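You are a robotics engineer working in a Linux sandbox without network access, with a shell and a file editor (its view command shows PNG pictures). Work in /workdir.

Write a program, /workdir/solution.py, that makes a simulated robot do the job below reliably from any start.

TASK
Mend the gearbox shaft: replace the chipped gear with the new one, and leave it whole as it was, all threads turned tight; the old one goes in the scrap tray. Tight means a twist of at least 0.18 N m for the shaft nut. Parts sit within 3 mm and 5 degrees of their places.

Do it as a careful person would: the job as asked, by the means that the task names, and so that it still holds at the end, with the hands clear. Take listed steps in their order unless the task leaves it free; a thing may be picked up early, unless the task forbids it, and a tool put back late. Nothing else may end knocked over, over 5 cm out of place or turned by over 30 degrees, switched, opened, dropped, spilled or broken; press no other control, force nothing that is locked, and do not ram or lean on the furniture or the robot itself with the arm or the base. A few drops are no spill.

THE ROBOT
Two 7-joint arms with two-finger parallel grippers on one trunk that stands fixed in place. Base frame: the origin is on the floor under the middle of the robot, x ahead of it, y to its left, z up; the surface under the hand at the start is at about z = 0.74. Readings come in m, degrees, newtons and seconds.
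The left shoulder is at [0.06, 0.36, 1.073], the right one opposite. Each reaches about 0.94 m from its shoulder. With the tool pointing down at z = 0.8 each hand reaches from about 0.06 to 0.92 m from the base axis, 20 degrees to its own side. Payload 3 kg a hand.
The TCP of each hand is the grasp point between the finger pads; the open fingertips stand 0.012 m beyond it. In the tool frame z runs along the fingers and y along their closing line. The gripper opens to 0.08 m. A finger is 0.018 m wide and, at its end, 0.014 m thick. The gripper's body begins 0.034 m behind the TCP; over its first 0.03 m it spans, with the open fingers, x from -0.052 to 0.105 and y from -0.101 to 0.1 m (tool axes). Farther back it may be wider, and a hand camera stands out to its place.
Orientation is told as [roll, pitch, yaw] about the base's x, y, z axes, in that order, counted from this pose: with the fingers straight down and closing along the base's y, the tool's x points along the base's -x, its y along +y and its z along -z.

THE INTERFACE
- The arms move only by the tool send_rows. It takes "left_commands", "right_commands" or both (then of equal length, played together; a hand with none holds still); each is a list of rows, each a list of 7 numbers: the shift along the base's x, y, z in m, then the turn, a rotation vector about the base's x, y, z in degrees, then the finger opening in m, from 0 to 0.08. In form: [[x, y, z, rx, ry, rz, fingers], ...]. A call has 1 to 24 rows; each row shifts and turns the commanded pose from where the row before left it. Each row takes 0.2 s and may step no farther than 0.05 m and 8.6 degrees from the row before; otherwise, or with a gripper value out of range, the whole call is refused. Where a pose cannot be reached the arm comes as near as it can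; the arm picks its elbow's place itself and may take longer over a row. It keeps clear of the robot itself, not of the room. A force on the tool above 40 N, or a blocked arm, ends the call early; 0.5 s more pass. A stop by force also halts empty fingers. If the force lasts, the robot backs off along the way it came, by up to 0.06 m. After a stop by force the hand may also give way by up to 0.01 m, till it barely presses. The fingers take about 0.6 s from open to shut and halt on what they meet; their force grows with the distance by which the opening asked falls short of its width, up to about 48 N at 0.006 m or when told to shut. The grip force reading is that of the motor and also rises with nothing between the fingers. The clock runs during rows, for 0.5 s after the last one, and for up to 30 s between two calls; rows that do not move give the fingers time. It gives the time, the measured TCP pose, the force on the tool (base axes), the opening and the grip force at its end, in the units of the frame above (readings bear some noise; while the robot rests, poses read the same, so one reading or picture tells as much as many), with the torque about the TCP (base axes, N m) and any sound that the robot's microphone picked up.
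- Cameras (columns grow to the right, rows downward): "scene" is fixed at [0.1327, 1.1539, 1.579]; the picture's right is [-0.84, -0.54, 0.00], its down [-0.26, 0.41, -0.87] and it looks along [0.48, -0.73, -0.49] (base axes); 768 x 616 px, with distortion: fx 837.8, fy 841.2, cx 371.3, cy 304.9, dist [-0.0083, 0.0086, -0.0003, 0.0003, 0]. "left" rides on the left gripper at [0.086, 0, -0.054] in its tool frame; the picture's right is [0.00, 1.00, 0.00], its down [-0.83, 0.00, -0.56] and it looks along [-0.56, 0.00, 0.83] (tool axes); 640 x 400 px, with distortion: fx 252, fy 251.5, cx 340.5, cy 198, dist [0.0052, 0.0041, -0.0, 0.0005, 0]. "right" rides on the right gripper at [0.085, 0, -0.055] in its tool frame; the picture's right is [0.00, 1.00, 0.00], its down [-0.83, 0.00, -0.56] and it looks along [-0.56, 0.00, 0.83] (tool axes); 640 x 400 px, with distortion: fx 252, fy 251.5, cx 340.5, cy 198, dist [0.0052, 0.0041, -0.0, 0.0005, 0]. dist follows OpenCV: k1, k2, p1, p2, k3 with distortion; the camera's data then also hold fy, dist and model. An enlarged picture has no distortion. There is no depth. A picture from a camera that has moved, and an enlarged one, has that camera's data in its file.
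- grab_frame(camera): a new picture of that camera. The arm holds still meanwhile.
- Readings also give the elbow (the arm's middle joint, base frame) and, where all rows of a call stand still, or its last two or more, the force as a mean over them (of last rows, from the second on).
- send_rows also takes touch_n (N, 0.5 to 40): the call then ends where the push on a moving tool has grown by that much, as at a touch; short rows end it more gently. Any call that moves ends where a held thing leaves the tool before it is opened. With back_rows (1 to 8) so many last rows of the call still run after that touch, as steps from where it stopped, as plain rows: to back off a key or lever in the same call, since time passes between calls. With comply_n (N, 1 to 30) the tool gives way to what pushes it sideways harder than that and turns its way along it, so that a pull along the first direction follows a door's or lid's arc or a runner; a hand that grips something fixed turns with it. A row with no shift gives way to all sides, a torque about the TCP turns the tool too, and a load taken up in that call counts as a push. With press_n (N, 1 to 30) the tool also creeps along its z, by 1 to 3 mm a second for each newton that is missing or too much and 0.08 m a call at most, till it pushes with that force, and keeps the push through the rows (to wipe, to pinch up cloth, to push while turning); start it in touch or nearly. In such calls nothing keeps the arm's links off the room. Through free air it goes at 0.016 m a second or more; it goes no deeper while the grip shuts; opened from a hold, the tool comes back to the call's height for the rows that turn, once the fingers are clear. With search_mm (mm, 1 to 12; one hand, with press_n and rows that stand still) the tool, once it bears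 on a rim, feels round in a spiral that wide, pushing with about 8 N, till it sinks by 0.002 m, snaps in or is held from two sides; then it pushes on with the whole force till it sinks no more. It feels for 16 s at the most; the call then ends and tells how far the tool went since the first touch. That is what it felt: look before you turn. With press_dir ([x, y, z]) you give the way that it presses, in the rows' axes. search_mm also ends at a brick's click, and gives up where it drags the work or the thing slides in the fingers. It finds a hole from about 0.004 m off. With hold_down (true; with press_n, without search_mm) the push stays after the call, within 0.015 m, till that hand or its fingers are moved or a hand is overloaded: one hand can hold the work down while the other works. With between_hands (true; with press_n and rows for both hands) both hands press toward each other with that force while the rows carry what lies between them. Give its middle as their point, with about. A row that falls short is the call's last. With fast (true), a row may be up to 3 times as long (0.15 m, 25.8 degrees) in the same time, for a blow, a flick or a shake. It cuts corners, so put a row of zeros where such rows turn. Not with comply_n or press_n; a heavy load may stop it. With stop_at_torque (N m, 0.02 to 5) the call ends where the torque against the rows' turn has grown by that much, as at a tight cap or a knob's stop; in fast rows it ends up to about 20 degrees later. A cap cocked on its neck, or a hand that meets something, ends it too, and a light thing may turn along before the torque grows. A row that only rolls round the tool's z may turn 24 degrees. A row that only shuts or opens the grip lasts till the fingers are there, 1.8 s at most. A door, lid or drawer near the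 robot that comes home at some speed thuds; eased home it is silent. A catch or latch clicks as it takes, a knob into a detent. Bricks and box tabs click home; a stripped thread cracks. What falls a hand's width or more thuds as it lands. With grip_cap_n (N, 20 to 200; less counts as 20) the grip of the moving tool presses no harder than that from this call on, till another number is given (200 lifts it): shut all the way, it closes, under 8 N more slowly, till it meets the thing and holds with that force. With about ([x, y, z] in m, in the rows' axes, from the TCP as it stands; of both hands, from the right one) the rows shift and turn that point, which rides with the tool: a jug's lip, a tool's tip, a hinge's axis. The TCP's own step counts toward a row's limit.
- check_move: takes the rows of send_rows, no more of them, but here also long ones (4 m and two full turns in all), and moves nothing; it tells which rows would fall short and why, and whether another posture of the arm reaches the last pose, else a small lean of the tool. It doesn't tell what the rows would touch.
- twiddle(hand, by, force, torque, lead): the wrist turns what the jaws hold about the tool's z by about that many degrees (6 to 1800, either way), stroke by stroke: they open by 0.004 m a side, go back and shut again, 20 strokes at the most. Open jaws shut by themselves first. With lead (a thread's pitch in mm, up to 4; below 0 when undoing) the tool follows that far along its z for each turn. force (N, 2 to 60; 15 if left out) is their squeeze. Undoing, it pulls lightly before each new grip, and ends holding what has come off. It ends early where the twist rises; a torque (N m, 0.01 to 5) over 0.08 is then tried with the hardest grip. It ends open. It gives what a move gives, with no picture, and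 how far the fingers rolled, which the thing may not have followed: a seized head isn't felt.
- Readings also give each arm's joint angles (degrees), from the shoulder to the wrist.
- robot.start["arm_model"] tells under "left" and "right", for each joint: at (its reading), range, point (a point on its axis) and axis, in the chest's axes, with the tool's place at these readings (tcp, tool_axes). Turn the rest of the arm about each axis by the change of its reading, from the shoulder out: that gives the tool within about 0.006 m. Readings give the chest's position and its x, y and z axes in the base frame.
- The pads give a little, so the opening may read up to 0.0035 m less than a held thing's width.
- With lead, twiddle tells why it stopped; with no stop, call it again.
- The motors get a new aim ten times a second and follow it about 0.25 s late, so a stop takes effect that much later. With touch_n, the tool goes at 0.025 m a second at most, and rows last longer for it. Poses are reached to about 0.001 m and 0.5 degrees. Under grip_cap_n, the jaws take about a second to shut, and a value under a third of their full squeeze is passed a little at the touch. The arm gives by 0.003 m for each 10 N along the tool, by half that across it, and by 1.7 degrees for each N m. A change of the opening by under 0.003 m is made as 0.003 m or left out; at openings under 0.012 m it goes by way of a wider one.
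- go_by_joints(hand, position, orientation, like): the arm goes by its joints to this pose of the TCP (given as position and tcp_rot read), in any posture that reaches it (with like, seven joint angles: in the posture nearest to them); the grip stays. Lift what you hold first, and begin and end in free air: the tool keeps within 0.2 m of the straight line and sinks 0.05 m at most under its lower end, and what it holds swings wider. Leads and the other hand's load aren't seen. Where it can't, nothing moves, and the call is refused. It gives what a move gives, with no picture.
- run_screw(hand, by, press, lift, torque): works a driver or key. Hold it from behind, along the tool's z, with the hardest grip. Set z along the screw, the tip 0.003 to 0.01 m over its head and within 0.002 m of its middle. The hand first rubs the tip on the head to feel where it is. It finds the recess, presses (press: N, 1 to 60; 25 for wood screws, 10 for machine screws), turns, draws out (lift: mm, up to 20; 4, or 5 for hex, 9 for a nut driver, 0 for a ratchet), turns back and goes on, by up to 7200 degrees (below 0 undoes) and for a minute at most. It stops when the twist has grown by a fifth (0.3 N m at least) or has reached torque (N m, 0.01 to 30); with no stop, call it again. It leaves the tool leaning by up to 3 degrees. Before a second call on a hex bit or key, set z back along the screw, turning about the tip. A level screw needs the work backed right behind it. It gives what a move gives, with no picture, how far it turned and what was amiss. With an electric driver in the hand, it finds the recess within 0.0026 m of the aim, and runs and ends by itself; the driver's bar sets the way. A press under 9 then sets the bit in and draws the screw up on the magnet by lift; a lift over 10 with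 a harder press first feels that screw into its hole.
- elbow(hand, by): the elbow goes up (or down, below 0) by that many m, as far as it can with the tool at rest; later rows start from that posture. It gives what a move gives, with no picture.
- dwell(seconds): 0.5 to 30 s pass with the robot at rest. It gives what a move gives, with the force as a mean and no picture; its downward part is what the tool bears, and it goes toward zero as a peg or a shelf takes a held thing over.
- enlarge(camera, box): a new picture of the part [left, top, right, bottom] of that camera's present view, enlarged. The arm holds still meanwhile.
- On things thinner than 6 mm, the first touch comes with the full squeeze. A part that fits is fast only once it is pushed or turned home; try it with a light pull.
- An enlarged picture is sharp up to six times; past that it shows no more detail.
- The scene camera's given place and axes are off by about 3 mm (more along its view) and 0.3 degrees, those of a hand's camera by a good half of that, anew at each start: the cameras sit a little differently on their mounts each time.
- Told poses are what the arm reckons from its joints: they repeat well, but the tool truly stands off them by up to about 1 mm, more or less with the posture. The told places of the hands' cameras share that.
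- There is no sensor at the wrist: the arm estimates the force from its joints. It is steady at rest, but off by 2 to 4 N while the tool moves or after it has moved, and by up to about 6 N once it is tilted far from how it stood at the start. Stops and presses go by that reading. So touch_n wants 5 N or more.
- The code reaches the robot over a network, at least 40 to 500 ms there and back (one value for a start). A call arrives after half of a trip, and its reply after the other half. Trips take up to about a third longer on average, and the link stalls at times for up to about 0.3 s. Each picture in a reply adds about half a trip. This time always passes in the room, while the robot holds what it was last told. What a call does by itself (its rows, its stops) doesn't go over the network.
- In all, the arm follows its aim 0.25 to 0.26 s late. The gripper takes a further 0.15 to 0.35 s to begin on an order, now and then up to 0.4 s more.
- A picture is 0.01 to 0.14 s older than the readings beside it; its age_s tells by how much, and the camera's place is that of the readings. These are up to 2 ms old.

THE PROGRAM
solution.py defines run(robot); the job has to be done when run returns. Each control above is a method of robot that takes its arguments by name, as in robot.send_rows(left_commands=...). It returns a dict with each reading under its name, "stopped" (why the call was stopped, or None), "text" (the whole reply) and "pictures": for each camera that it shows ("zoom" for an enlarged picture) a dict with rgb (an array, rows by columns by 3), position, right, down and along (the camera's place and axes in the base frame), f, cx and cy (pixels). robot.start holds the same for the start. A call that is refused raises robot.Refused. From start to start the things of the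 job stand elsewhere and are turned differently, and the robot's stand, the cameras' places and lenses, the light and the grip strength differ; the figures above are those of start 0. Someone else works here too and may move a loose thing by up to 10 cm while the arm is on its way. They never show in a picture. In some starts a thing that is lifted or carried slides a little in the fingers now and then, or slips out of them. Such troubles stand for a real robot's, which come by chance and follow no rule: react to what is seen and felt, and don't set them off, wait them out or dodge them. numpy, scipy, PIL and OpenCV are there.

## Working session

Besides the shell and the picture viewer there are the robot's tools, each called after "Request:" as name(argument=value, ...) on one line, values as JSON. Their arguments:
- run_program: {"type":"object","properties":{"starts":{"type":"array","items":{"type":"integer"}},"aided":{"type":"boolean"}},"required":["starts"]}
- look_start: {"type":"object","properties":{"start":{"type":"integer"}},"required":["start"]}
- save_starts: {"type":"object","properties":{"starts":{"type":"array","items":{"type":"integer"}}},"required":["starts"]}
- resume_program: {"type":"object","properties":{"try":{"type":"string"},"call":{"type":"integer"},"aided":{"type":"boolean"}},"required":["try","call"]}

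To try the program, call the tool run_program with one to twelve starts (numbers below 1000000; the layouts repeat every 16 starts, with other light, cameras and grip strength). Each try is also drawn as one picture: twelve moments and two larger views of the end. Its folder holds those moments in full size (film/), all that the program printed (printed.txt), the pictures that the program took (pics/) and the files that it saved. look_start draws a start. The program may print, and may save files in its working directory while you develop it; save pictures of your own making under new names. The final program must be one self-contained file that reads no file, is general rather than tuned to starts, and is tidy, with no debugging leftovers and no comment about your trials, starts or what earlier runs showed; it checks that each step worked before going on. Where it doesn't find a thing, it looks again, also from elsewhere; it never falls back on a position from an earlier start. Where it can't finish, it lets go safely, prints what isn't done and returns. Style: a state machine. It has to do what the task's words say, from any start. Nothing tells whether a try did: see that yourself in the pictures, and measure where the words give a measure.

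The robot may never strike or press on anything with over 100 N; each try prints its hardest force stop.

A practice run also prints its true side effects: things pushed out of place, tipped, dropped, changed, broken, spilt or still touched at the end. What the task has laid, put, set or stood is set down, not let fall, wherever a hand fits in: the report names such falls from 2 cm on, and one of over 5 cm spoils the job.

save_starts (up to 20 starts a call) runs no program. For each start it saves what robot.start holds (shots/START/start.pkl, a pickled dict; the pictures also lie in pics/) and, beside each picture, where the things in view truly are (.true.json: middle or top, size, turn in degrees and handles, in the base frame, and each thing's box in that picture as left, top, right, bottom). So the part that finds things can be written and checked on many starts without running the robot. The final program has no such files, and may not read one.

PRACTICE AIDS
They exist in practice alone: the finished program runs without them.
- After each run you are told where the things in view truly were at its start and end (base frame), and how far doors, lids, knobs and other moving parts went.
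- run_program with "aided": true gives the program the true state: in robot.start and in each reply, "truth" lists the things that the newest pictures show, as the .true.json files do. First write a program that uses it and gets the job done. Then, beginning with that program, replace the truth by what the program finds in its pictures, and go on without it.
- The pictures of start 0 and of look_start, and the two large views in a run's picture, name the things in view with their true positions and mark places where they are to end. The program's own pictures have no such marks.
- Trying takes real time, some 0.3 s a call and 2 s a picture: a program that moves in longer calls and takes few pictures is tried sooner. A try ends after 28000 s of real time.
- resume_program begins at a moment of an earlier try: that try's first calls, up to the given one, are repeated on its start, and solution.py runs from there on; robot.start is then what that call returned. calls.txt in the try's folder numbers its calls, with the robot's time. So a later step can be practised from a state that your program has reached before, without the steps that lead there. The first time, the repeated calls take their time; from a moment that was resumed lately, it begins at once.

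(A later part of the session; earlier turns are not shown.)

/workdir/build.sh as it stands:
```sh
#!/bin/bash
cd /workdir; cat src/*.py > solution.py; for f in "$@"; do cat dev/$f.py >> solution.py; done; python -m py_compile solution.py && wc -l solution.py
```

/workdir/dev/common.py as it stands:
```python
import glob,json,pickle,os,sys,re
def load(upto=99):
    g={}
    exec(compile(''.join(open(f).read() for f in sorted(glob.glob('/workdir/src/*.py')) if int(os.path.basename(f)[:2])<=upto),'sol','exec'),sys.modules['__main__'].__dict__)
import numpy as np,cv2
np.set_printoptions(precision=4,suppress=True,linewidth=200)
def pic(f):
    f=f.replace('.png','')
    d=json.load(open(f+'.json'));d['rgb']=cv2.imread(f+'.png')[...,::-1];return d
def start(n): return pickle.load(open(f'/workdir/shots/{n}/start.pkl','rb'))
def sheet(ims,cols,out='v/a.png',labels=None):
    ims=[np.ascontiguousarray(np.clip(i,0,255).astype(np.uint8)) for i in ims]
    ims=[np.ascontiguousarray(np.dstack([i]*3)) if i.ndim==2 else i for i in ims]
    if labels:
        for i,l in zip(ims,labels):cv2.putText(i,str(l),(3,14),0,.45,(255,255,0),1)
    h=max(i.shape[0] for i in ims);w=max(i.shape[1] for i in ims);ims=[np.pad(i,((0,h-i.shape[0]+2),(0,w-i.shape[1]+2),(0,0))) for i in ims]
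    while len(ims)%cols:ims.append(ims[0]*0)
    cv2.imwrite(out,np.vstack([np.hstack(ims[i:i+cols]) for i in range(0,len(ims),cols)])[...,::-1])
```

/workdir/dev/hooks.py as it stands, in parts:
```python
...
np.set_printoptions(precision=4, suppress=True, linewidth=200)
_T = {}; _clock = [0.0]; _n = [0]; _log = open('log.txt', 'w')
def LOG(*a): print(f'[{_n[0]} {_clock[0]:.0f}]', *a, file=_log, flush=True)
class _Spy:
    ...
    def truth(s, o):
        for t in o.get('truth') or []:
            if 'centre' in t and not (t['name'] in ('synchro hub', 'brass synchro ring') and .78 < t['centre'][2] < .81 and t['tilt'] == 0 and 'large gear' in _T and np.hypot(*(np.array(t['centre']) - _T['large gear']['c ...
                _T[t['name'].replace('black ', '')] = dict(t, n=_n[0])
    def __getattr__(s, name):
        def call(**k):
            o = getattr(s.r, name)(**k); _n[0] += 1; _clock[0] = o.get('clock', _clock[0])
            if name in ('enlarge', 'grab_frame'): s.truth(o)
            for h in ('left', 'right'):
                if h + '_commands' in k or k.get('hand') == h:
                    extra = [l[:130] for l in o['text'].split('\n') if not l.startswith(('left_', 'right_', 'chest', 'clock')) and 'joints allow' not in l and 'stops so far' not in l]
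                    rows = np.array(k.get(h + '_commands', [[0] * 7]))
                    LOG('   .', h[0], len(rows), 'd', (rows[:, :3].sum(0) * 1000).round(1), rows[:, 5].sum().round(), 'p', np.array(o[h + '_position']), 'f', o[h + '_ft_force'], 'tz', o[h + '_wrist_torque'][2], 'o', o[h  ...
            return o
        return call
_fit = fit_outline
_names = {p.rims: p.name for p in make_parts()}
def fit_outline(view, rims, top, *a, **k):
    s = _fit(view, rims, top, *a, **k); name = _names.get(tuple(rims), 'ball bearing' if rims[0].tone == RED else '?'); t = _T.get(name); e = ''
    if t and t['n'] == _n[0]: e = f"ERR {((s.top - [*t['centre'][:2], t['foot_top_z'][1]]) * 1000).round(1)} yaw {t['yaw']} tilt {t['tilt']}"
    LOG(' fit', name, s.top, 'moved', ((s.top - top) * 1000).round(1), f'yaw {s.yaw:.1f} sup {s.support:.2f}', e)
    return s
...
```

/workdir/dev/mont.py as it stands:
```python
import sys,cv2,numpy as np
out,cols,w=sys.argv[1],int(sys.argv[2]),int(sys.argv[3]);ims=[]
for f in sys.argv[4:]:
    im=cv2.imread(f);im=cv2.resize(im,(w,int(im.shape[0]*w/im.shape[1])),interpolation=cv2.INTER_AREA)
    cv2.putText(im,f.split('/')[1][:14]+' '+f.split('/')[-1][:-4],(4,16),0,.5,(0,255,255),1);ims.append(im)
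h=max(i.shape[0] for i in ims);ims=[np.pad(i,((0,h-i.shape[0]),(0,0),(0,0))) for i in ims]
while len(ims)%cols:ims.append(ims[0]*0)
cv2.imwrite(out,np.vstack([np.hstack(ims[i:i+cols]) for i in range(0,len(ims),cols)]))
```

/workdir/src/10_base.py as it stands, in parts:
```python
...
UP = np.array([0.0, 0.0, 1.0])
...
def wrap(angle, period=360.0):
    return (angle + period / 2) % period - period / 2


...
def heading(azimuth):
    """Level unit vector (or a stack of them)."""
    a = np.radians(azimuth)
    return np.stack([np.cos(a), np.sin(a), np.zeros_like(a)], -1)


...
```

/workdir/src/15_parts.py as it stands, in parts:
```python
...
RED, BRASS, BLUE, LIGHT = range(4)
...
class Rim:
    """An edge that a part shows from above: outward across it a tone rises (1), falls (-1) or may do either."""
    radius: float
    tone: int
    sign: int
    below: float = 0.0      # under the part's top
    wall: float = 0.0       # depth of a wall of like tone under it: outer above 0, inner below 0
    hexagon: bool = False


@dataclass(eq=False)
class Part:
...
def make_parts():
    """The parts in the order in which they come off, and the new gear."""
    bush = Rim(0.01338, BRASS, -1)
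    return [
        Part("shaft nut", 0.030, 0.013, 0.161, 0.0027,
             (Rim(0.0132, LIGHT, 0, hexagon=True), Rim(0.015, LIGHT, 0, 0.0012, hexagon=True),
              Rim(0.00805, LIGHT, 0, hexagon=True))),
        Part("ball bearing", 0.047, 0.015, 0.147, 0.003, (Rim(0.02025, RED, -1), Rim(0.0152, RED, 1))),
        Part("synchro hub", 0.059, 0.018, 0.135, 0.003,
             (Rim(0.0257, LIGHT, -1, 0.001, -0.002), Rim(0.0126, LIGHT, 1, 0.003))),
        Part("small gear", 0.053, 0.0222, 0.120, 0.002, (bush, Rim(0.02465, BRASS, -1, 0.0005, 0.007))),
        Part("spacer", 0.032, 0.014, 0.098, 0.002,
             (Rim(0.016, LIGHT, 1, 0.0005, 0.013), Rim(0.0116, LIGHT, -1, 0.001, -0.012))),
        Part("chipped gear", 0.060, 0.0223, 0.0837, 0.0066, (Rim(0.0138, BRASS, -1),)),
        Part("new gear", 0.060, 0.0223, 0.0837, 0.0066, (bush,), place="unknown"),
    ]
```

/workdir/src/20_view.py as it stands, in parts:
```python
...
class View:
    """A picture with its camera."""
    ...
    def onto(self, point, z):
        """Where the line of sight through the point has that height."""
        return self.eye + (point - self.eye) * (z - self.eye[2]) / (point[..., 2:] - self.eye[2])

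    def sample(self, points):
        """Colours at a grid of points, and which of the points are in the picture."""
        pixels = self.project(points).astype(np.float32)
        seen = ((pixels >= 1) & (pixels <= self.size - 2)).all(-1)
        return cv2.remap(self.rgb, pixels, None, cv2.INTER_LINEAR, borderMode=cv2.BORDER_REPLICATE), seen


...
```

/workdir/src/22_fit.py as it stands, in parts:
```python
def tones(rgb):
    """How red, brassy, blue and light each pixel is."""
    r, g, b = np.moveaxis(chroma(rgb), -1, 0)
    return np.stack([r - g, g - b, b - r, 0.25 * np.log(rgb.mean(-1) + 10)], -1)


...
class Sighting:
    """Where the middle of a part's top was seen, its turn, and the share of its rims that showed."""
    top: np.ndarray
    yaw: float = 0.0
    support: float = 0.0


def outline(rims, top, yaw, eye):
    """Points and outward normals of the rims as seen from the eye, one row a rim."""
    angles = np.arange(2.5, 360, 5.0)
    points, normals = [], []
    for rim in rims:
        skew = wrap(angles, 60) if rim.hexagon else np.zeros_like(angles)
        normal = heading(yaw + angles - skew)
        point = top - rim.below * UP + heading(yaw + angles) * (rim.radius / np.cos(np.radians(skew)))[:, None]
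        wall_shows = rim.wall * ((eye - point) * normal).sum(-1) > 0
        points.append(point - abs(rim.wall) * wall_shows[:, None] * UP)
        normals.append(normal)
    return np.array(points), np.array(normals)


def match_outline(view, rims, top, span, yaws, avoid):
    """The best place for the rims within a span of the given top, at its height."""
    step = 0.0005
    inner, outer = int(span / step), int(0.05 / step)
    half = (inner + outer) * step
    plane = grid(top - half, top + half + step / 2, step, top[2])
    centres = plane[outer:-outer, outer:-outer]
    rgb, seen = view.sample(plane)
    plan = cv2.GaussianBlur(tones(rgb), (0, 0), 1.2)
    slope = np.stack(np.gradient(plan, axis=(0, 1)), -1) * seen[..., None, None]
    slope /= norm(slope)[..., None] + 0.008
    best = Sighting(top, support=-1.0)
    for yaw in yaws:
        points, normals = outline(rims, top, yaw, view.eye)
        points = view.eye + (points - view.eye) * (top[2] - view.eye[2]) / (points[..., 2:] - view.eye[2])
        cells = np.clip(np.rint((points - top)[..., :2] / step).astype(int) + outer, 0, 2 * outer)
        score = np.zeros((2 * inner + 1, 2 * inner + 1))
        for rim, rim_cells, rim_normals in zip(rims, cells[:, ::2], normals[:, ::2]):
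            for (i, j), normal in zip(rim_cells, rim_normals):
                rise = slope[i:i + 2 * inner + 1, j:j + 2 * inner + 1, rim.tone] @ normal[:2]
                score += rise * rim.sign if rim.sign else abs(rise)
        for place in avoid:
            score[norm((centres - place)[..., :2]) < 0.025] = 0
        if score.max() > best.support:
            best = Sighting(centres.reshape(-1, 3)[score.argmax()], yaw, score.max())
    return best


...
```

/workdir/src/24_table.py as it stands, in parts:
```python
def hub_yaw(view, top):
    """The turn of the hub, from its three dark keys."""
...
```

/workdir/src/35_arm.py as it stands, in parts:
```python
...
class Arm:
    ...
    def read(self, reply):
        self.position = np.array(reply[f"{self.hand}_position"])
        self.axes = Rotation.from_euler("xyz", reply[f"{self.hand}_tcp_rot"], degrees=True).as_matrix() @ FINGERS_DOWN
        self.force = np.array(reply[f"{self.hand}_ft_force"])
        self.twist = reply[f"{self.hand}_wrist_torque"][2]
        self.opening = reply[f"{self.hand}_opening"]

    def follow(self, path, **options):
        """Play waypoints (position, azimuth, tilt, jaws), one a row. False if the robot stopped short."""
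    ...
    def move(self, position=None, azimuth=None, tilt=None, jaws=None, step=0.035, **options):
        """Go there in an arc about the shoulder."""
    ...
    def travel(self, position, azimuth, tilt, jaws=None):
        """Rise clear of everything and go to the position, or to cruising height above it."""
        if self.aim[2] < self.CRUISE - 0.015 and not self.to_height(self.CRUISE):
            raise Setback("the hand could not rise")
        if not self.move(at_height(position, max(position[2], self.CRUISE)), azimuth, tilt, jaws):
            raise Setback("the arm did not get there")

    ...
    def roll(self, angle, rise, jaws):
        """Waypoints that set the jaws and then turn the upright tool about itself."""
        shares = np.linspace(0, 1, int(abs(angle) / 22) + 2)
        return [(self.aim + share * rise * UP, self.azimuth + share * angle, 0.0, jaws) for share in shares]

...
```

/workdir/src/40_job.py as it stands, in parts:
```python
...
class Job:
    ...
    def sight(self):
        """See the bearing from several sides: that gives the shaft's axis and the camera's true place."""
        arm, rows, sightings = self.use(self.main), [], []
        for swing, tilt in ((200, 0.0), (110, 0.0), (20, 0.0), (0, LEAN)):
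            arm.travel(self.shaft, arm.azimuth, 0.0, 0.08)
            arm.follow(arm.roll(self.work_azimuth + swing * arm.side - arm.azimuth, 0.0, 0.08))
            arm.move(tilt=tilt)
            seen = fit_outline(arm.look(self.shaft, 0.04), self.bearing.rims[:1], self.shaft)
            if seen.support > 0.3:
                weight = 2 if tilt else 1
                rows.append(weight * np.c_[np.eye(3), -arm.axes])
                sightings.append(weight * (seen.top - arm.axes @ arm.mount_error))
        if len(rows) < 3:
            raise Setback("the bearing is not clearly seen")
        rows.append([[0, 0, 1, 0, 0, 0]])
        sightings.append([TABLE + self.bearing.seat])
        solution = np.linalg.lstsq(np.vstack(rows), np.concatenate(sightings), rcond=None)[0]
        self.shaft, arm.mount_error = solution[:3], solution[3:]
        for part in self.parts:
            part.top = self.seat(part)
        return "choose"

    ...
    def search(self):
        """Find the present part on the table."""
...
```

```bash
cd /workdir; ls runs/015_start0; cut -c1-200 $(find runs/015_start0 -name log.txt) | head -64
```

```text
calls.txt
film
film.png
log.txt
pics
printed.txt
solution.py
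[0 0] STATE survey 
[1 5]    . l 20 d [ 83.2 174.2 -47.4] -135.0 p [0.5044 0.479  1.0995] f [-0.4, -0.6, -1.9] tz 0.17 o 0.0801 0.1 q [  22  -20  -34  132  -12   65 -140]
[2 10]    . r 24 d [118.6 -46.  -43.4] 162.0 p [ 0.7172 -0.148   1.0696] f [0.0, 0.1, 1.3] tz -0.1 o 0.0801 0.0 q [   7   16   15  106  -33   41 -121]
[3 12]    . r 5 d [ 24.4 -13.1  -9.1] 34.0 p [ 0.7425 -0.1607  1.0608] f [-1.4, -0.9, 2.5] tz 0.02 o 0.0801 0.1 q [  -9   18   26  111  -18   20 -167]
[5 15]    . r 12 d [-237.3 -318.    40. ] -61.0 p [ 0.5041 -0.4798  1.1001] f [1.1, -0.1, 0.3] tz 0.07 o 0.0801 0.1 q [ -25  -17    9  132    3   64 -153]
[6 16]    . l 7 d [236.4  13.4 -40. ] -34.0 p [0.7408 0.4931 1.0602] f [2.3, -1.0, -1.6] tz 0.05 o 0.0801 0.0 q [  16   16  -27  115   18   18 -193]
[8 19]    . l 9 d [ -19.3 -311.9    0. ] -26.0 p [0.7215 0.1809 1.0595] f [1.6, 2.2, -0.8] tz -0.28 o 0.0801 0.0 q [  35   13  -20  117   12   17 -188]
[9 19]  fit ball bearing [0.7739 0.1692 0.8818] moved [13.9 -0.8 -5.2] yaw 0.0 sup 1.00 ERR [ 3.9 -0.8 -5.2] yaw -90.0 tilt 0
[11 22]    . l 11 d [-217.1  298.5   40. ] 60.0 p [0.5039 0.4796 1.0994] f [1.1, 0.6, -2.0] tz 0.11 o 0.0801 0.1 q [  25  -21  -36  132  -13   66 -139]
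[12 26]    . r 12 d [237.3 318.  -40. ] 61.0 p [ 0.7417 -0.1623  1.0602] f [-1.4, -0.6, 1.6] tz -0.12 o 0.0801 0.1 q [  -7   18   24  111  -17   19 -168]
[14 28]    . r 2 d [37.1 18.6  0. ] 1.0 p [ 0.7792 -0.1432  1.061 ] f [-2.0, -0.5, 2.7] tz 0.08 o 0.0801 0.0 q [  -4   25   23  101  -19   23 -168]
[15 28] STATE sight 
[16 32]    . r 13 d [-274.4 -336.6   40. ] -62.0 p [ 0.505  -0.4789  1.1007] f [-0.4, -0.3, 0.8] tz 0.12 o 0.0801 0.1 q [ -22  -16    7  132    2   64 -152]
[17 35]    . l 13 d [ 269.5 -309.7 -160. ] 0.0 p [0.7738 0.169  0.9394] f [1.9, -0.8, 0.2] tz 0.0 o 0.0801 0.0 q [  31   45  -23   75   18   64 -129]
[18 37]    . l 8 d [0. 0. 0.] 150.0 p [0.7739 0.1686 0.9398] f [1.2, -0.8, -1.2] tz -0.03 o 0.0801 0.0 q [ 46  52 -47  74  38  69  13]
[19 38]    . l 1 d [0. 0. 0.] 0.0 p [0.7741 0.1691 0.9394] f [0.4, -0.8, 0.1] tz 0.0 o 0.0801 0.0 q [ 46  52 -47  74  38  69  12]
[20 38]  fit ball bearing [0.7691 0.1686 0.8831] moved [-4.7 -0.6  1.3] yaw 0.1 sup 0.62 ERR [-0.9 -1.4 -3.9] yaw -90.0 tilt 0
[21 39]    . l 1 d [0. 0. 0.] 0.0 p [0.7742 0.1691 0.9395] f [0.3, -0.8, 0.0] tz -0.01 o 0.0801 0.0 q [ 46  52 -47  74  38  69  12]
[22 41]    . l 6 d [0. 0. 0.] -90.0 p [0.7741 0.169  0.9396] f [1.5, -1.4, -0.8] tz -0.13 o 0.0801 0.1 q [ 38  47 -34  75  26  66 -73]
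[23 42]    . l 1 d [0. 0. 0.] 0.0 p [0.7742 0.1694 0.9393] f [1.2, -1.3, -0.6] tz -0.11 o 0.0801 0.1 q [ 38  47 -34  75  26  66 -73]
[24 42]  fit ball bearing [0.7689 0.171  0.8833] moved [-4.9  1.8  1.5] yaw -0.1 sup 0.62 ERR [-1.1  1.  -3.7] yaw -90.0 tilt 0
[25 42]    . l 1 d [0. 0. 0.] 0.0 p [0.7742 0.1694 0.9393] f [1.2, -1.4, -0.4] tz -0.11 o 0.0801 0.0 q [ 38  47 -34  75  26  66 -73]
[26 44]    . l 6 d [0. 0. 0.] -90.0 p [0.7744 0.17   0.9394] f [0.8, -1.5, -2.5] tz 0.0 o 0.0801 0.1 q [  28   44  -19   76   15   63 -158]
[27 45]    . l 1 d [0. 0. 0.] 0.0 p [0.7741 0.1695 0.9395] f [0.2, -0.7, -1.5] tz 0.03 o 0.0801 0.0 q [  28   44  -19   76   15   63 -157]
[28 45]  fit ball bearing [0.7714 0.1713 0.8833] moved [-2.5  2.1  1.5] yaw 0.2 sup 0.65 ERR [ 1.4  1.3 -3.7] yaw -90.0 tilt 0
[29 46]    . l 1 d [0. 0. 0.] 0.0 p [0.7742 0.1695 0.9394] f [0.2, -0.6, -1.6] tz 0.03 o 0.0801 0.0 q [  28   44  -19   76   15   63 -157]
[30 47]    . l 2 d [0. 0. 0.] -20.0 p [0.7742 0.1687 0.9392] f [2.2, 0.2, -1.6] tz 0.03 o 0.0801 0.0 q [  26   43  -15   76   12   63 -176]
[31 49]    . l 7 d [0. 0. 0.] 0.0 p [0.7748 0.1694 0.9399] f [2.4, 0.8, -1.1] tz -0.05 o 0.0801 0.1 q [  34   35  -19  110   11   -4 -174]
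[32 49]  fit ball bearing [0.7736 0.1705 0.8848] moved [-0.3  1.3  3. ] yaw -5.8 sup 0.92 ERR [ 3.6  0.5 -2.2] yaw -90.0 tilt 0
[32 49]  shaft [0.7702 0.1699 0.8868] mount [-1.2692  0.9102 -3.6712] left
[32 49] STATE choose 
[32 49] STATE search new gear
[33 51]    . l 4 d [-42.4  11.1 120. ] -10.0 p [0.7324 0.1802 1.0589] f [1.9, -0.3, 0.4] tz -0.05 o 0.0801 0.1 q [  28   15  -14  115    9   17 -186]
[34 51]  fit new gear [0.7352 0.1243 0.7626] moved [-34.9 -45.7   0.3] yaw -10.9 sup 0.18 ERR [-30.8 113.3   0.6] yaw -121.0 tilt 0
[35 53]    . l 3 d [89.3 27.6  0. ] 4.0 p [0.8217 0.2077 1.0594] f [2.3, 0.3, -1.6] tz 0.07 o 0.0801 0.1 q [  22   28  -12   94   11   24 -187]
[36 53]  fit new gear [0.7383 0.2163 0.7633] moved [-121.7   16.3    1. ] yaw -20.7 sup 0.14 ERR [-27.7 205.3   1.3] yaw -121.0 tilt 0
[37 55]    . l 6 d [-199.4    2.5    0. ] -4.0 p [0.6224 0.2109 1.0585] f [3.4, 0.1, -1.7] tz 0.06 o 0.0801 0.1 q [  26   -4  -12  138   -3   11 -178]
[38 55]  fit new gear [0.7301 0.2143 0.7643] moved [70.1 14.3  2. ] yaw 0.2 sup 0.18 ERR [-35.9 203.3   2.3] yaw -121.0 tilt 0
[39 58]    . l 7 d [ 150.  -170.4    0. ] -9.0 p [0.7717 0.041  1.0604] f [4.0, -0.3, -1.0] tz 0.02 o 0.0801 0.0 q [  31   28   -8   93    8   25 -184]
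[40 58]  fit new gear [0.7615 0.0093 0.7208] moved [-98.5   9.3 -41.5] yaw 0.0 sup 0.57 ERR [ -4.5  -1.7 -41.2] yaw -121.0 tilt 0
[41 58]  fit new gear [0.7635 0.0104 0.7397] moved [ -2.3  -0.4 -22.6] yaw 10.1 sup 0.68 ERR [ -2.5  -0.6 -22.3] yaw -121.0 tilt 0
[42 61]    . l 5 d [-145.6  -19.3    0. ] -7.0 p [0.6268 0.0209 1.0587] f [3.6, -0.3, -0.7] tz -0.05 o 0.0801 0.1 q [  39    9   -8  123    3   15 -182]
[43 61]  fit new gear [0.7788 0.012  0.7171] moved [118.8  12.  -45.2] yaw -0.0 sup 0.57 ERR [ 12.8   1.  -44.9] yaw -121.0 tilt 0
[44 61]  fit new gear [0.777  0.0119 0.7226] moved [ 10.4   1.  -39.7] yaw 0.0 sup 0.89 ERR [ 11.    0.9 -39.4] yaw -121.0 tilt 0
[45 65]    . l 13 d [194.4 377.4   0. ] 34.0 p [0.8215 0.3985 1.0593] f [2.3, 0.7, -0.6] tz -0.03 o 0.0801 0.0 q [  14   26  -19   98   17   24 -191]
[46 65]  fit new gear [0.8627 0.2625 0.7385] moved [   2.7 -137.5  -23.8] yaw -0.1 sup 0.11 ERR [ 96.7 251.5 -23.5] yaw -121.0 tilt 0
[47 67]    . l 6 d [-200.    -0.7    0. ] 1.0 p [0.6205 0.3981 1.0595] f [2.7, 1.1, -0.1] tz -0.03 o 0.0801 0.1 q [  18   -7  -23  142   -9   11 -174]
[48 67]  fit new gear [0.5335 0.4198 0.7638] moved [-126.5   19.8    1.5] yaw 0.1 sup 0.04 ERR [-232.5  408.8    1.8] yaw -121.0 tilt 0
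[49 69]    . l 8 d [-115.8   81.6   40. ] 41.0 p [0.5058 0.4788 1.1   ] f [1.2, -0.3, -2.8] tz -0.01 o 0.0801 0.0 q [  10  -18  -23  132   -8   64 -144]
[50 73]    . r 12 d [316.5 271.3 -40. ] 56.0 p [ 0.821  -0.209   1.0609] f [-0.9, -0.4, 1.9] tz 0.0 o 0.0801 0.1 q [  -8   29   22   94  -21   26 -167]
[51 73]  fit new gear [ 0.77   -0.0779  0.7619] moved [-90.  122.1  -0.4] yaw -0.0 sup 0.04 ERR [  4.  -88.9  -0.1] yaw -121.0 tilt 0
[52 76]    . r 12 d [-316.5 -271.3   40. ] -56.0 p [ 0.504  -0.4802  1.1006] f [1.3, 0.0, 0.2] tz 0.15 o 0.0801 0.1 q [ -24  -16    9  132    3   64 -152]
[53 81]    . l 19 d [ 125.9 -651.2  -40. ] -88.0 p [ 0.6311 -0.1731  1.059 ] f [3.9, -0.8, 1.7] tz -0.04 o 0.0801 0.1 q [  37   28    7   93   -7   25 -175]
[54 81]  fit new gear [ 0.7712 -0.1837  0.7643] moved [111.2  16.3   2. ] yaw -26.0 sup 0.10 ERR [   5.2 -194.7    2.3] yaw -121.0 tilt 0
[55 86]    . l 23 d [176.8 756.4   0. ] 60.0 p [0.8076 0.5832 1.0591] f [3.2, -1.3, -0.8] tz 0.13 o 0.0801 0.0 q [  -8   28  -10   93   10   25 -186]
[56 86]  fit new gear [0.9645 0.501  0.7492] moved [104.5 -99.  -13.1] yaw -0.7 sup 0.19 ERR [198.5 490.  -12.8] yaw -121.0 tilt 0
[57 88]    . l 6 d [-184.2    1.     0. ] 5.0 p [0.624  0.5844 1.0594] f [3.9, 0.8, -1.4] tz 0.13 o 0.0801 0.0 q [  -5    0  -16  134    1   12 -181]
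[58 88]  fit new gear [0.5331 0.7025 0.7615] moved [-126.9  102.5   -0.8] yaw 0.3 sup 0.03 ERR [-232.9  691.5   -0.5] yaw -121.0 tilt 0
[59 91]    . l 6 d [-118.5 -106.2   40. ] 23.0 p [0.5046 0.4788 1.0997] f [0.7, -2.3, -0.6] tz 0.02 o 0.0801 0.1 q [  -3  -17  -11  132   -4   64 -147]
[60 93]    . r 10 d [315.7  81.1 -40. ] 42.0 p [ 0.82   -0.3982  1.0606] f [-0.8, -1.3, 1.9] tz 0.19 o 0.0801 0.0 q [ -17   25   15   98  -14   24 -171]
[61 93]  fit new gear [ 0.9406 -0.4429  0.7633] moved [ 80.6 -42.9   1. ] yaw -23.1 sup 0.10 ERR [ 174.6 -453.9    1.3] yaw -121.0 tilt 0
[62 96]    . r 6 d [-200.     0.7    0. ] -1.0 p [ 0.6214 -0.3971  1.0607] f [-0.7, -1.7, 3.1] tz 0.24 o 0.0801 0.0 q [ -23   -7   20  142    9   11 -186]
[63 96]  fit new gear [ 0.7794 -0.4432  0.7639] moved [119.4 -43.2   1.6] yaw 61.0 sup 0.08 ERR [  13.4 -454.2    1.9] yaw -121.0 tilt 0
[64 99]    . r 8 d [-115.8  -81.8   40. ] -41.0 p [ 0.5052 -0.4785  1.1009] f [0.4, 0.3, 0.8] tz 0.12 o 0.0801 0.0 q [ -36  -17   20  132    6   65 -155]
```

```bash
cd /workdir; ls runs/015_start0/pics/*.png | head -20 | xargs -n1 basename | tr '\n' ' '; python dev/mont.py v/b.png 3 600 runs/015_start0/pics/{004_right,007_left,010_left,040_zoom,041_zoom,009_zoom}.png
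```

```text
000_left.png 000_right.png 000_scene.png 005_right.png 009_left.png 011_zoom.png 012_left.png 016_right.png 019_right.png 025_zoom.png 030_zoom.png 034_zoom.png 039_zoom.png 042_zoom.png 044_zoom.png 046_zoom.png 049_zoom.png 050_zoom.png 052_zoom.png 053_zoom.png [ WARN:0@0.011] global loadsave.cpp:275 findDecoder imread_('runs/015_start0/pics/004_right.png'): can't open/read file: check file path/integrity
Traceback (most recent call last):
  File "/workdir/dev/mont.py", line 4, in <module>
    im=cv2.imread(f);im=cv2.resize(im,(w,int(im.shape[0]*w/im.shape[1])),interpolation=cv2.INTER_AREA)
                                             ^^^^^^^^
AttributeError: 'NoneType' object has no attribute 'shape'
```

View /workdir/v/b.png

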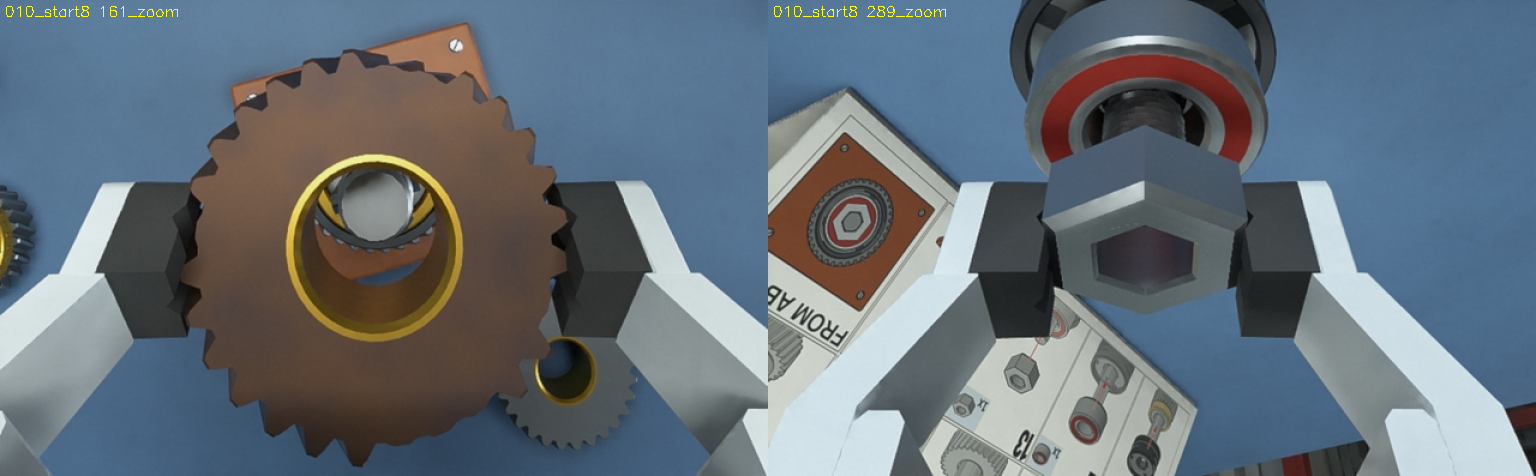

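```bash
cd /workdir; head -22 runs/015_start0/calls.txt | cut -c1-100; python dev/mont.py v/b.png 3 560 runs/015_start0/pics/{005_right,009_left,012_left,049_zoom,050_zoom,011_zoom}.png
```

```text
1 4.6 s send_rows
2 9.9 s send_rows
3 11.5 s send_rows
4 11.6 s grab_frame
5 14.6 s send_rows
6 16.5 s send_rows
7 16.6 s grab_frame
8 19.1 s send_rows
9 19.1 s enlarge
10 19.4 s grab_frame
11 22.5 s send_rows
12 26.2 s send_rows
13 26.2 s grab_frame
14 28.0 s send_rows
15 28.1 s grab_frame
16 32.1 s send_rows
17 35.3 s send_rows
18 37.4 s send_rows
19 38.2 s send_rows
20 38.3 s enlarge
21 39.1 s send_rows
22 40.9 s send_rows
```

View /workdir/v/b.png

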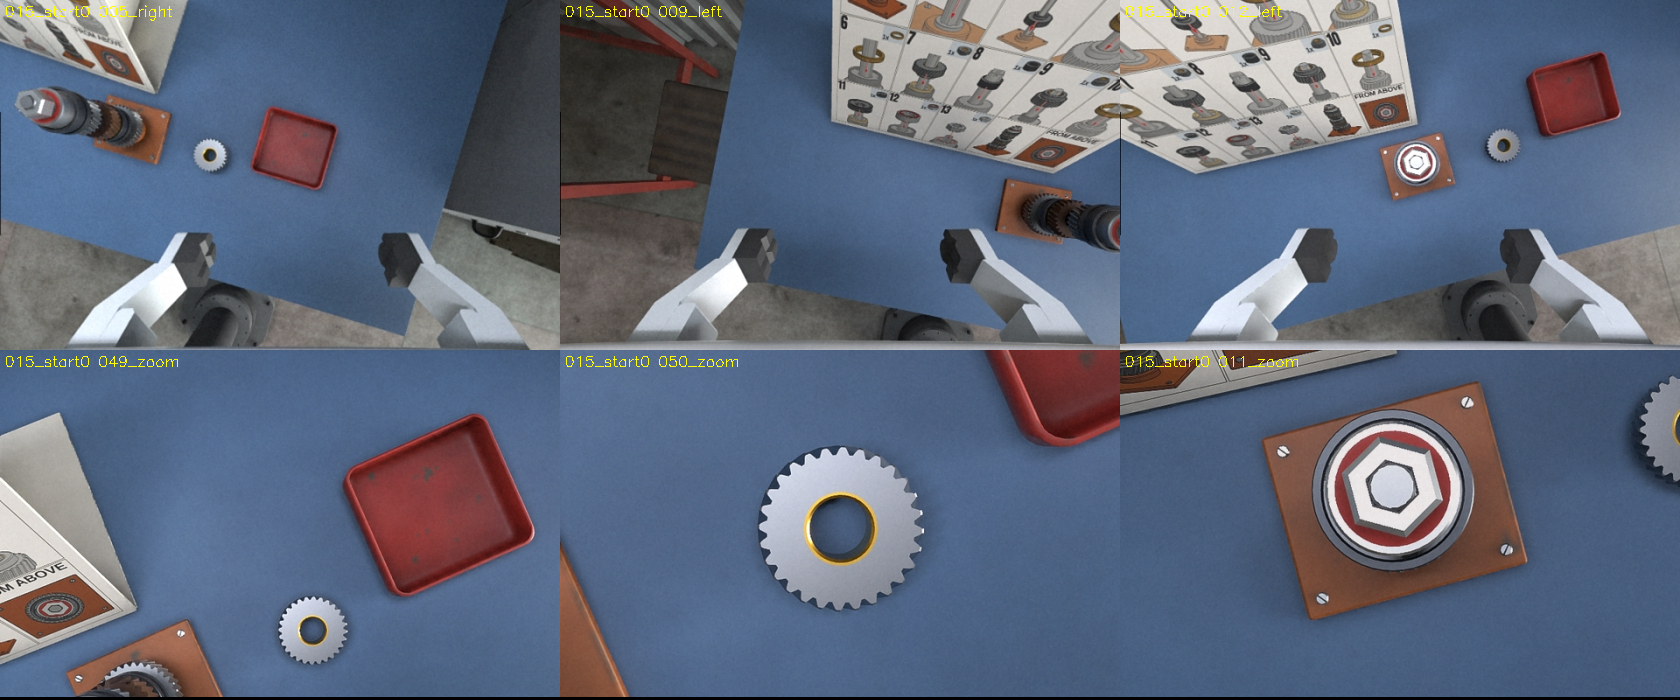

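```bash
cd /workdir; cat > dev/ed.py <<'E'
def ed(f,*pairs):
    import glob
    p=glob.glob(f'/workdir/src/{f}*')[0] if isinstance(f,int) else f;s=open(p).read()
    for a,b in zip(pairs[::2],pairs[1::2]):
        assert s.count(a)>=1,('missing',a)
        assert s.count(a)==1,('many',a)
        s=s.replace(a,b)
    open(p,'w').write(s)
def sub(f,name,new):
    "replace a whole def (method or function)"
    import glob,re
    p=glob.glob(f'/workdir/src/{f}*')[0];s=open(p).read()
    m=re.search(r'^( *)def '+name+r'\(.*\n(?:(?:\1 +.*)?\n)*',s,re.M);assert m,name
    tail=m.group(0)[len(m.group(0).rstrip('\n')):]
    open(p,'w').write(s[:m.start()]+(new.strip('\n')+tail if new.strip() else '')+s[m.end():])
E
python - <<'E'
import sys;sys.path.insert(0,'/workdir/dev')
from ed import *
ed(15,"    hexagon: bool = False\n","    hexagon: bool = False\n    teeth: float = 0.0      # depth of the thirty teeth of a gear\n    vague: bool = False     # its size changes with the light, so it tells the middle only\n",
"    bush = Rim(0.01338, BRASS, -1)","    bush = Rim(0.0131, BRASS, -1, vague=True)",
"(Rim(0.0138, BRASS, -1),)),","(bush, Rim(0.0298, BLUE, 1, teeth=0.0027))),",
"""0.0066, (bush,), place="unknown"),""","""0.0066, (bush, Rim(0.0298, LIGHT, 0, teeth=0.0027)), "unknown"),""")
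sub(22,'outline','''
def outline(rims, top, yaw, eye):
    """Sixty points of each rim as seen from the eye, and their outward normals."""
    angles = np.arange(3.0, 360, 6)
    points, normals = [], []
    for rim in rims:
        skew = wrap(angles, 60) * rim.hexagon
        radius = rim.radius / np.cos(np.radians(skew)) - rim.teeth * (np.arange(60) % 2)
        normal = heading(yaw + angles - skew)
        point = top - rim.below * UP + heading(yaw + angles) * radius[:, None]
        wall_shows = rim.wall * ((eye - point) * normal).sum(-1) > 0
        points.append(point - abs(rim.wall) * wall_shows[:, None] * UP)
        normals.append(normal)
    return np.array(points), np.array(normals)
''')
ed(22,"""        points = view.eye + (points - view.eye) * (top[2] - view.eye[2]) / (points[..., 2:] - view.eye[2])
        cells = np.clip(np.rint((points - top)""","""        cells = np.clip(np.rint((view.onto(points, top[2]) - top)""")
sub(22,'fit_outline','''
def edge_marks(view, rims, points, normals, reach):
    """The sharpest fitting edge within reach of each point, and whether it is a distinct one."""
    offsets = np.arange(-reach - 0.0004, reach + 0.00041, 0.00005)
    marks, distinct = [], []
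    for rim, point, normal in zip(rims, points, normals):
        rgb, seen = view.sample(point[:, None] + offsets[:, None] * normal[:, None])
        rise = ndimage.gaussian_filter1d(tones(rgb)[..., rim.tone], 3, axis=1, order=1)[:, 8:-8]
        rise = rise * rim.sign if rim.sign else abs(rise)
        marks.append(point + offsets[8 + rise.argmax(1), None] * normal)
        distinct.append((rise.max(1) > 0.003) & seen.all(1))
    return np.array(marks), np.array(distinct)


def fit_outline(view, rims, top, span=0.01, heights=(0.0,), yaw=None, avoid=()):
    """Find a level part near the given top and fit its rims to the edges in the picture."""
    def misses(state, marks, distinct, before):
        points, normals = outline(rims, state[:3], state[3], view.eye)
        gaps = ((view.onto(marks, points[..., 2:]) - points) * normals).sum(-1) - state[4] * vague
        return np.r_[1000 * (gaps * distinct).ravel(), 0.03 * (state - before) / scales]

    yaws = np.arange(0, 60, 7.5) if rims[-1].hexagon else np.arange(0, 12, 3.0) if rims[-1].teeth else [0.0]
    matches = [match_outline(view, rims, top + h * UP, span, yaws if yaw is None else [yaw], avoid) for h in heights]
    found = max(matches, key=lambda s: s.support)
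    vague, scales = np.array([[rim.vague] for rim in rims]), np.array([0.001, 0.001, 0.001, 1, 0.0002])
    state = np.r_[found.top, found.yaw, 0.0]
    for reach in (0.0012, 0.0008, 0.0006):
        points, normals = outline(rims, state[:3], state[3], view.eye)
        marks, distinct = edge_marks(view, rims, points + normals * state[4] * vague[..., None], normals, reach)
        result = optimize.least_squares(misses, state, args=(marks, distinct, state), loss="cauchy",
                                        f_scale=250 * reach, x_scale=scales)
        state = result.x
    shown = (distinct & (abs(result.fun[:-5]).reshape(distinct.shape) < 0.3)).mean(1)
    return Sighting(state[:3], state[3], shown.mean(), shown.min())
''')
ed(22,"    support: float = 0.0\n","    support: float = 0.0\n    weakest: float = 0.0    # the same share for the rim that showed least\n")
ed('/workdir/dev/hooks.py',"if name in ('enlarge', 'grab_frame'): s.truth(o)","if name in ('enlarge', 'grab_frame'): s.truth(o); _p[0] += 1; _p[1] = _n[0] + _p[0]","_n = [0];","_n = [0]; _p = [0, 0];","LOG(' fit', name,","LOG(f' fit #{_p[1]}', name,","sup {s.support:.2f}'","sup {s.support:.2f}/{s.weakest:.2f}'")
ed(40,"""            arm.travel(self.shaft, arm.azimuth, 0.0, 0.08)
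            arm.follow(arm.roll(self.work_azimuth + swing * arm.side - arm.azimuth, 0.0, 0.08))
            arm.move(tilt=tilt)
""","""            arm.travel(self.shaft, self.work_azimuth + swing * arm.side, tilt, 0.08)
""")
E
cat > /tmp/t9.py <<'E'
import sys;sys.path.insert(0,'dev')
from common import *;load()
def P(r,n,d=[.0016,-.00085,.00335]):
    v=View(pic(glob.glob(f'runs/{r:03d}_*/pics/{n:03d}_zoom.png')[0]));v.eye=v.eye+v.axes@d;return v
S=[.77,.17];R={p.name:p.rims for p in make_parts()}
for k,r,n,t in[('new gear',10,172,[.667,.117,.7623]),('new gear',10,180,[.771,.17,.9323]),('new gear',10,188,[*S,.8237]),('chipped gear',10,161,[.769,.17,.9385]),('small gear',10,216,[.781,.36,.762]),('small gear',10,233,[*S,.860]),('new gear',15,50,[.766,.011,.7623]),('new gear',15,49,[.766,.011,.7623]),('synchro hub',10,253,[*S,.875]),('synchro hub',10,239,[.86,.37,.758])]:
    v=P(r,n) if r<15 else P(r,n,[.0009,.0031,-.0023]);s=fit_outline(v,R[k],np.array(t));print(k,r,n,((s.top-t)*1000).round(2),round(s.yaw,1),round(s.support,2),round(s.weakest,2),hub_yaw(v,s.top) if 'hub' in k else '')
E
python /tmp/t9.py; ./build.sh hooks
```

```text
new gear 10 172 [-0.07  0.07 -0.59] 9.0 0.66 0.32 
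new gear 10 180 [-0.3   0.39 -0.13] 3.0 0.68 0.35 
new gear 10 188 [-0.13  0.06 -1.19] 9.0 0.48 0.47 
chipped gear 10 161 [-0.04  0.56  1.22] 3.0 0.45 0.22 
small gear 10 216 [-0.48  0.57  0.06] 0.0 0.82 0.65 
small gear 10 233 [-0.69  0.13 -0.14] 0.0 0.68 0.47 
new gear 15 50 [ 0.08 -0.11 -2.46] 3.0 0.6 0.43 
new gear 15 49 [-0.13 -0.07  0.65] 6.0 0.46 0.37 
synchro hub 10 253 [ 0.04  0.27 -0.02] -0.0 0.84 0.68 59.5
synchro hub 10 239 [-0.25  0.69 -0.17] 0.1 0.99 0.98 75.5
1132 solution.py
```

```bash
cd /workdir; cat >> /tmp/t9.py <<'E'
v=P(10,172);t=np.array([.667,.117,.7623]);s=fit_outline(v,R['new gear'],t);c=v.onto(s.top,t[2])
rr=np.arange(.025,.032,.00005);an=np.arange(0,360,.5)
T=tones(v.sample(c+heading(an)[:,None]*rr[:,None])[0])[...,LIGHT];D=abs(ndimage.gaussian_filter1d(T,3,axis=1,order=1))
print((np.median(rr[D.argmax(1)].reshape(30,24),0)*1000).round(2))
E
python /tmp/t9.py | tail -1
```

```text
[28.8  28.58 28.73 28.68 28.63 28.43 28.83 28.53 28.35 28.73 28.4  28.63 28.73 28.5  28.63 28.83 28.78 28.98 28.85 28.8  28.88 28.68 28.83 28.7 ]
```

```bash
cd /workdir; cat >> /tmp/t9.py <<'E'
r=rr[D.argmax(1)];F=abs(np.fft.rfft(r-r.mean()));n=F.argmax();print(n)
an=np.arange(n*24)*360/n/24
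T=tones(v.sample(c+heading(an)[:,None]*rr[:,None])[0])[...,LIGHT];D=abs(ndimage.gaussian_filter1d(T,3,axis=1,order=1))
print((np.median(rr[D.argmax(1)].reshape(n,24),0)*1000).round(2))
E
python /tmp/t9.py | tail -2
```

```text
28
[27.9  28.33 28.8  29.25 29.48 29.7  29.75 29.7  29.75 29.75 29.7  29.5  29.25 28.83 28.33 27.88 27.45 27.05 26.95 26.95 26.95 26.95 27.   27.4 ]
```

```bash
cd /workdir; python - <<'E'
import sys;sys.path.insert(0,'/workdir/dev')
from ed import *
ed(15,"the thirty teeth","the 28 teeth","Rim(0.0298, BLUE, 1, teeth=0.0027)","Rim(0.0298, BLUE, 1, teeth=0.00277)","Rim(0.0298, LIGHT, 0, teeth=0.0027)","Rim(0.02972, LIGHT, 0, teeth=0.00277)")
ed(22,"Sixty points of each rim","Points round each rim","angles = np.arange(3.0, 360, 6)","angles = np.arange(56) * 360 / 56","np.arange(60) % 2","np.arange(56) % 2","np.arange(0, 12, 3.0)","np.arange(0, 12, 1.6)")
E
python /tmp/t9.py | head -10; ./build.sh hooks
```

```text
new gear 10 172 [0.03 0.02 0.06] 4.8 0.87 0.73 
new gear 10 180 [-0.19  0.37  0.31] 11.2 0.97 0.95 
new gear 10 188 [-0.09  0.05 -0.36] 6.4 0.62 0.48 
chipped gear 10 161 [0.44 0.04 0.73] 6.4 0.89 0.79 
small gear 10 216 [-0.47  0.56  0.1 ] -0.0 0.82 0.64 
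small gear 10 233 [-0.69  0.15 -0.2 ] 0.0 0.68 0.45 
new gear 15 50 [-0.48 -0.46 -2.68] -0.0 0.86 0.82 
new gear 15 49 [-0.17 -0.2  -0.26] -0.0 0.73 0.68 
synchro hub 10 253 [ 0.03  0.27 -0.05] -0.0 0.84 0.68 59.5
synchro hub 10 239 [-0.25  0.69 -0.14] -0.1 1.0 1.0 75.5
1132 solution.py
```

Request:
run_program(starts=[0], aided=true)

```text
start 0: the program ran to its end; ended at 341 s after 184 calls; force stops 0; side effects: none; picture: runs/016_start0/film.png
truly, at the start (base frame, m): large gear middle [0.77, 0.17, 0.778], turned -90.0 degrees; synchro hub middle [0.77, 0.17, 0.795], turned -90.0 degrees; brass synchro ring middle [0.77, 0.17, 0.805], turned -90.0 degrees; new gear middle [0.766, 0.011, 0.751], turned -121.0 degrees; black spacer middle [0.77, 0.17, 0.831], turned -90.0 degrees; small gear middle [0.77, 0.17, 0.849], turned -90.0 degrees; synchro hub middle [0.77, 0.17, 0.866], turned -90.0 degrees; ball bearing middle [0.77, 0.17, 0.88], turned -90.0 degrees; shaft nut middle [0.77, 0.17, 0.895], turned -90.0 degrees; chipped gear middle [0.77, 0.17, 0.813], turned -90.0 degrees; scrap tray top [0.82, -0.13, 0.744], turned -90.0 degrees; scrap tray middle [0.82, -0.13, 0.755], turned -90.0 degrees
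truly, at the end (base frame, m): large gear middle [0.77, 0.17, 0.778], turned -90.0 degrees; brass synchro ring middle [0.77, 0.17, 0.785], turned -90.0 degrees; synchro hub middle [0.77, 0.17, 0.795], turned -90.0 degrees; brass synchro ring middle [0.77, 0.17, 0.805], turned -90.0 degrees; new gear middle [0.766, 0.011, 0.751], turned -121.0 degrees; black spacer middle [0.681, 0.565, 0.747], turned -57.0 degrees; small gear middle [0.773, 0.503, 0.751], turned -60.0 degrees; brass synchro ring middle [0.773, 0.502, 0.758], turned -61.0 degrees; synchro hub middle [0.71, 0.414, 0.749], turned -68.0 degrees; ball bearing middle [0.77, 0.324, 0.747], turned -67.0 degrees; shaft nut middle [0.664, 0.28, 0.746], turned 33.0 degrees; chipped gear middle [0.77, 0.17, 0.813], turned -90.0 degrees; scrap tray top [0.82, -0.13, 0.744], turned -90.0 degrees; top left locker door middle [0.804, -0.651, 1.357], turned to 0.0 degrees (shut 0.0, open 105.0)
truly, parts that move: top left locker door turns from 0 (shut) to 105 (open) degrees: 0 at the start, 0 to 0 on the way, 0 at the end
pull_off: the chipped gear is not seen on the shaft
the chipped gear is not to be found
Not done: the shaft nut is not in its place; the ball bearing is not in its place; the synchro hub is not in its place; the small gear is not in its place; the spacer is not in its place; the new gear is not in its place; the chipped gear is not in the scrap tray; the nut has not been tightened
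calls 184 sim 341 real 321
```

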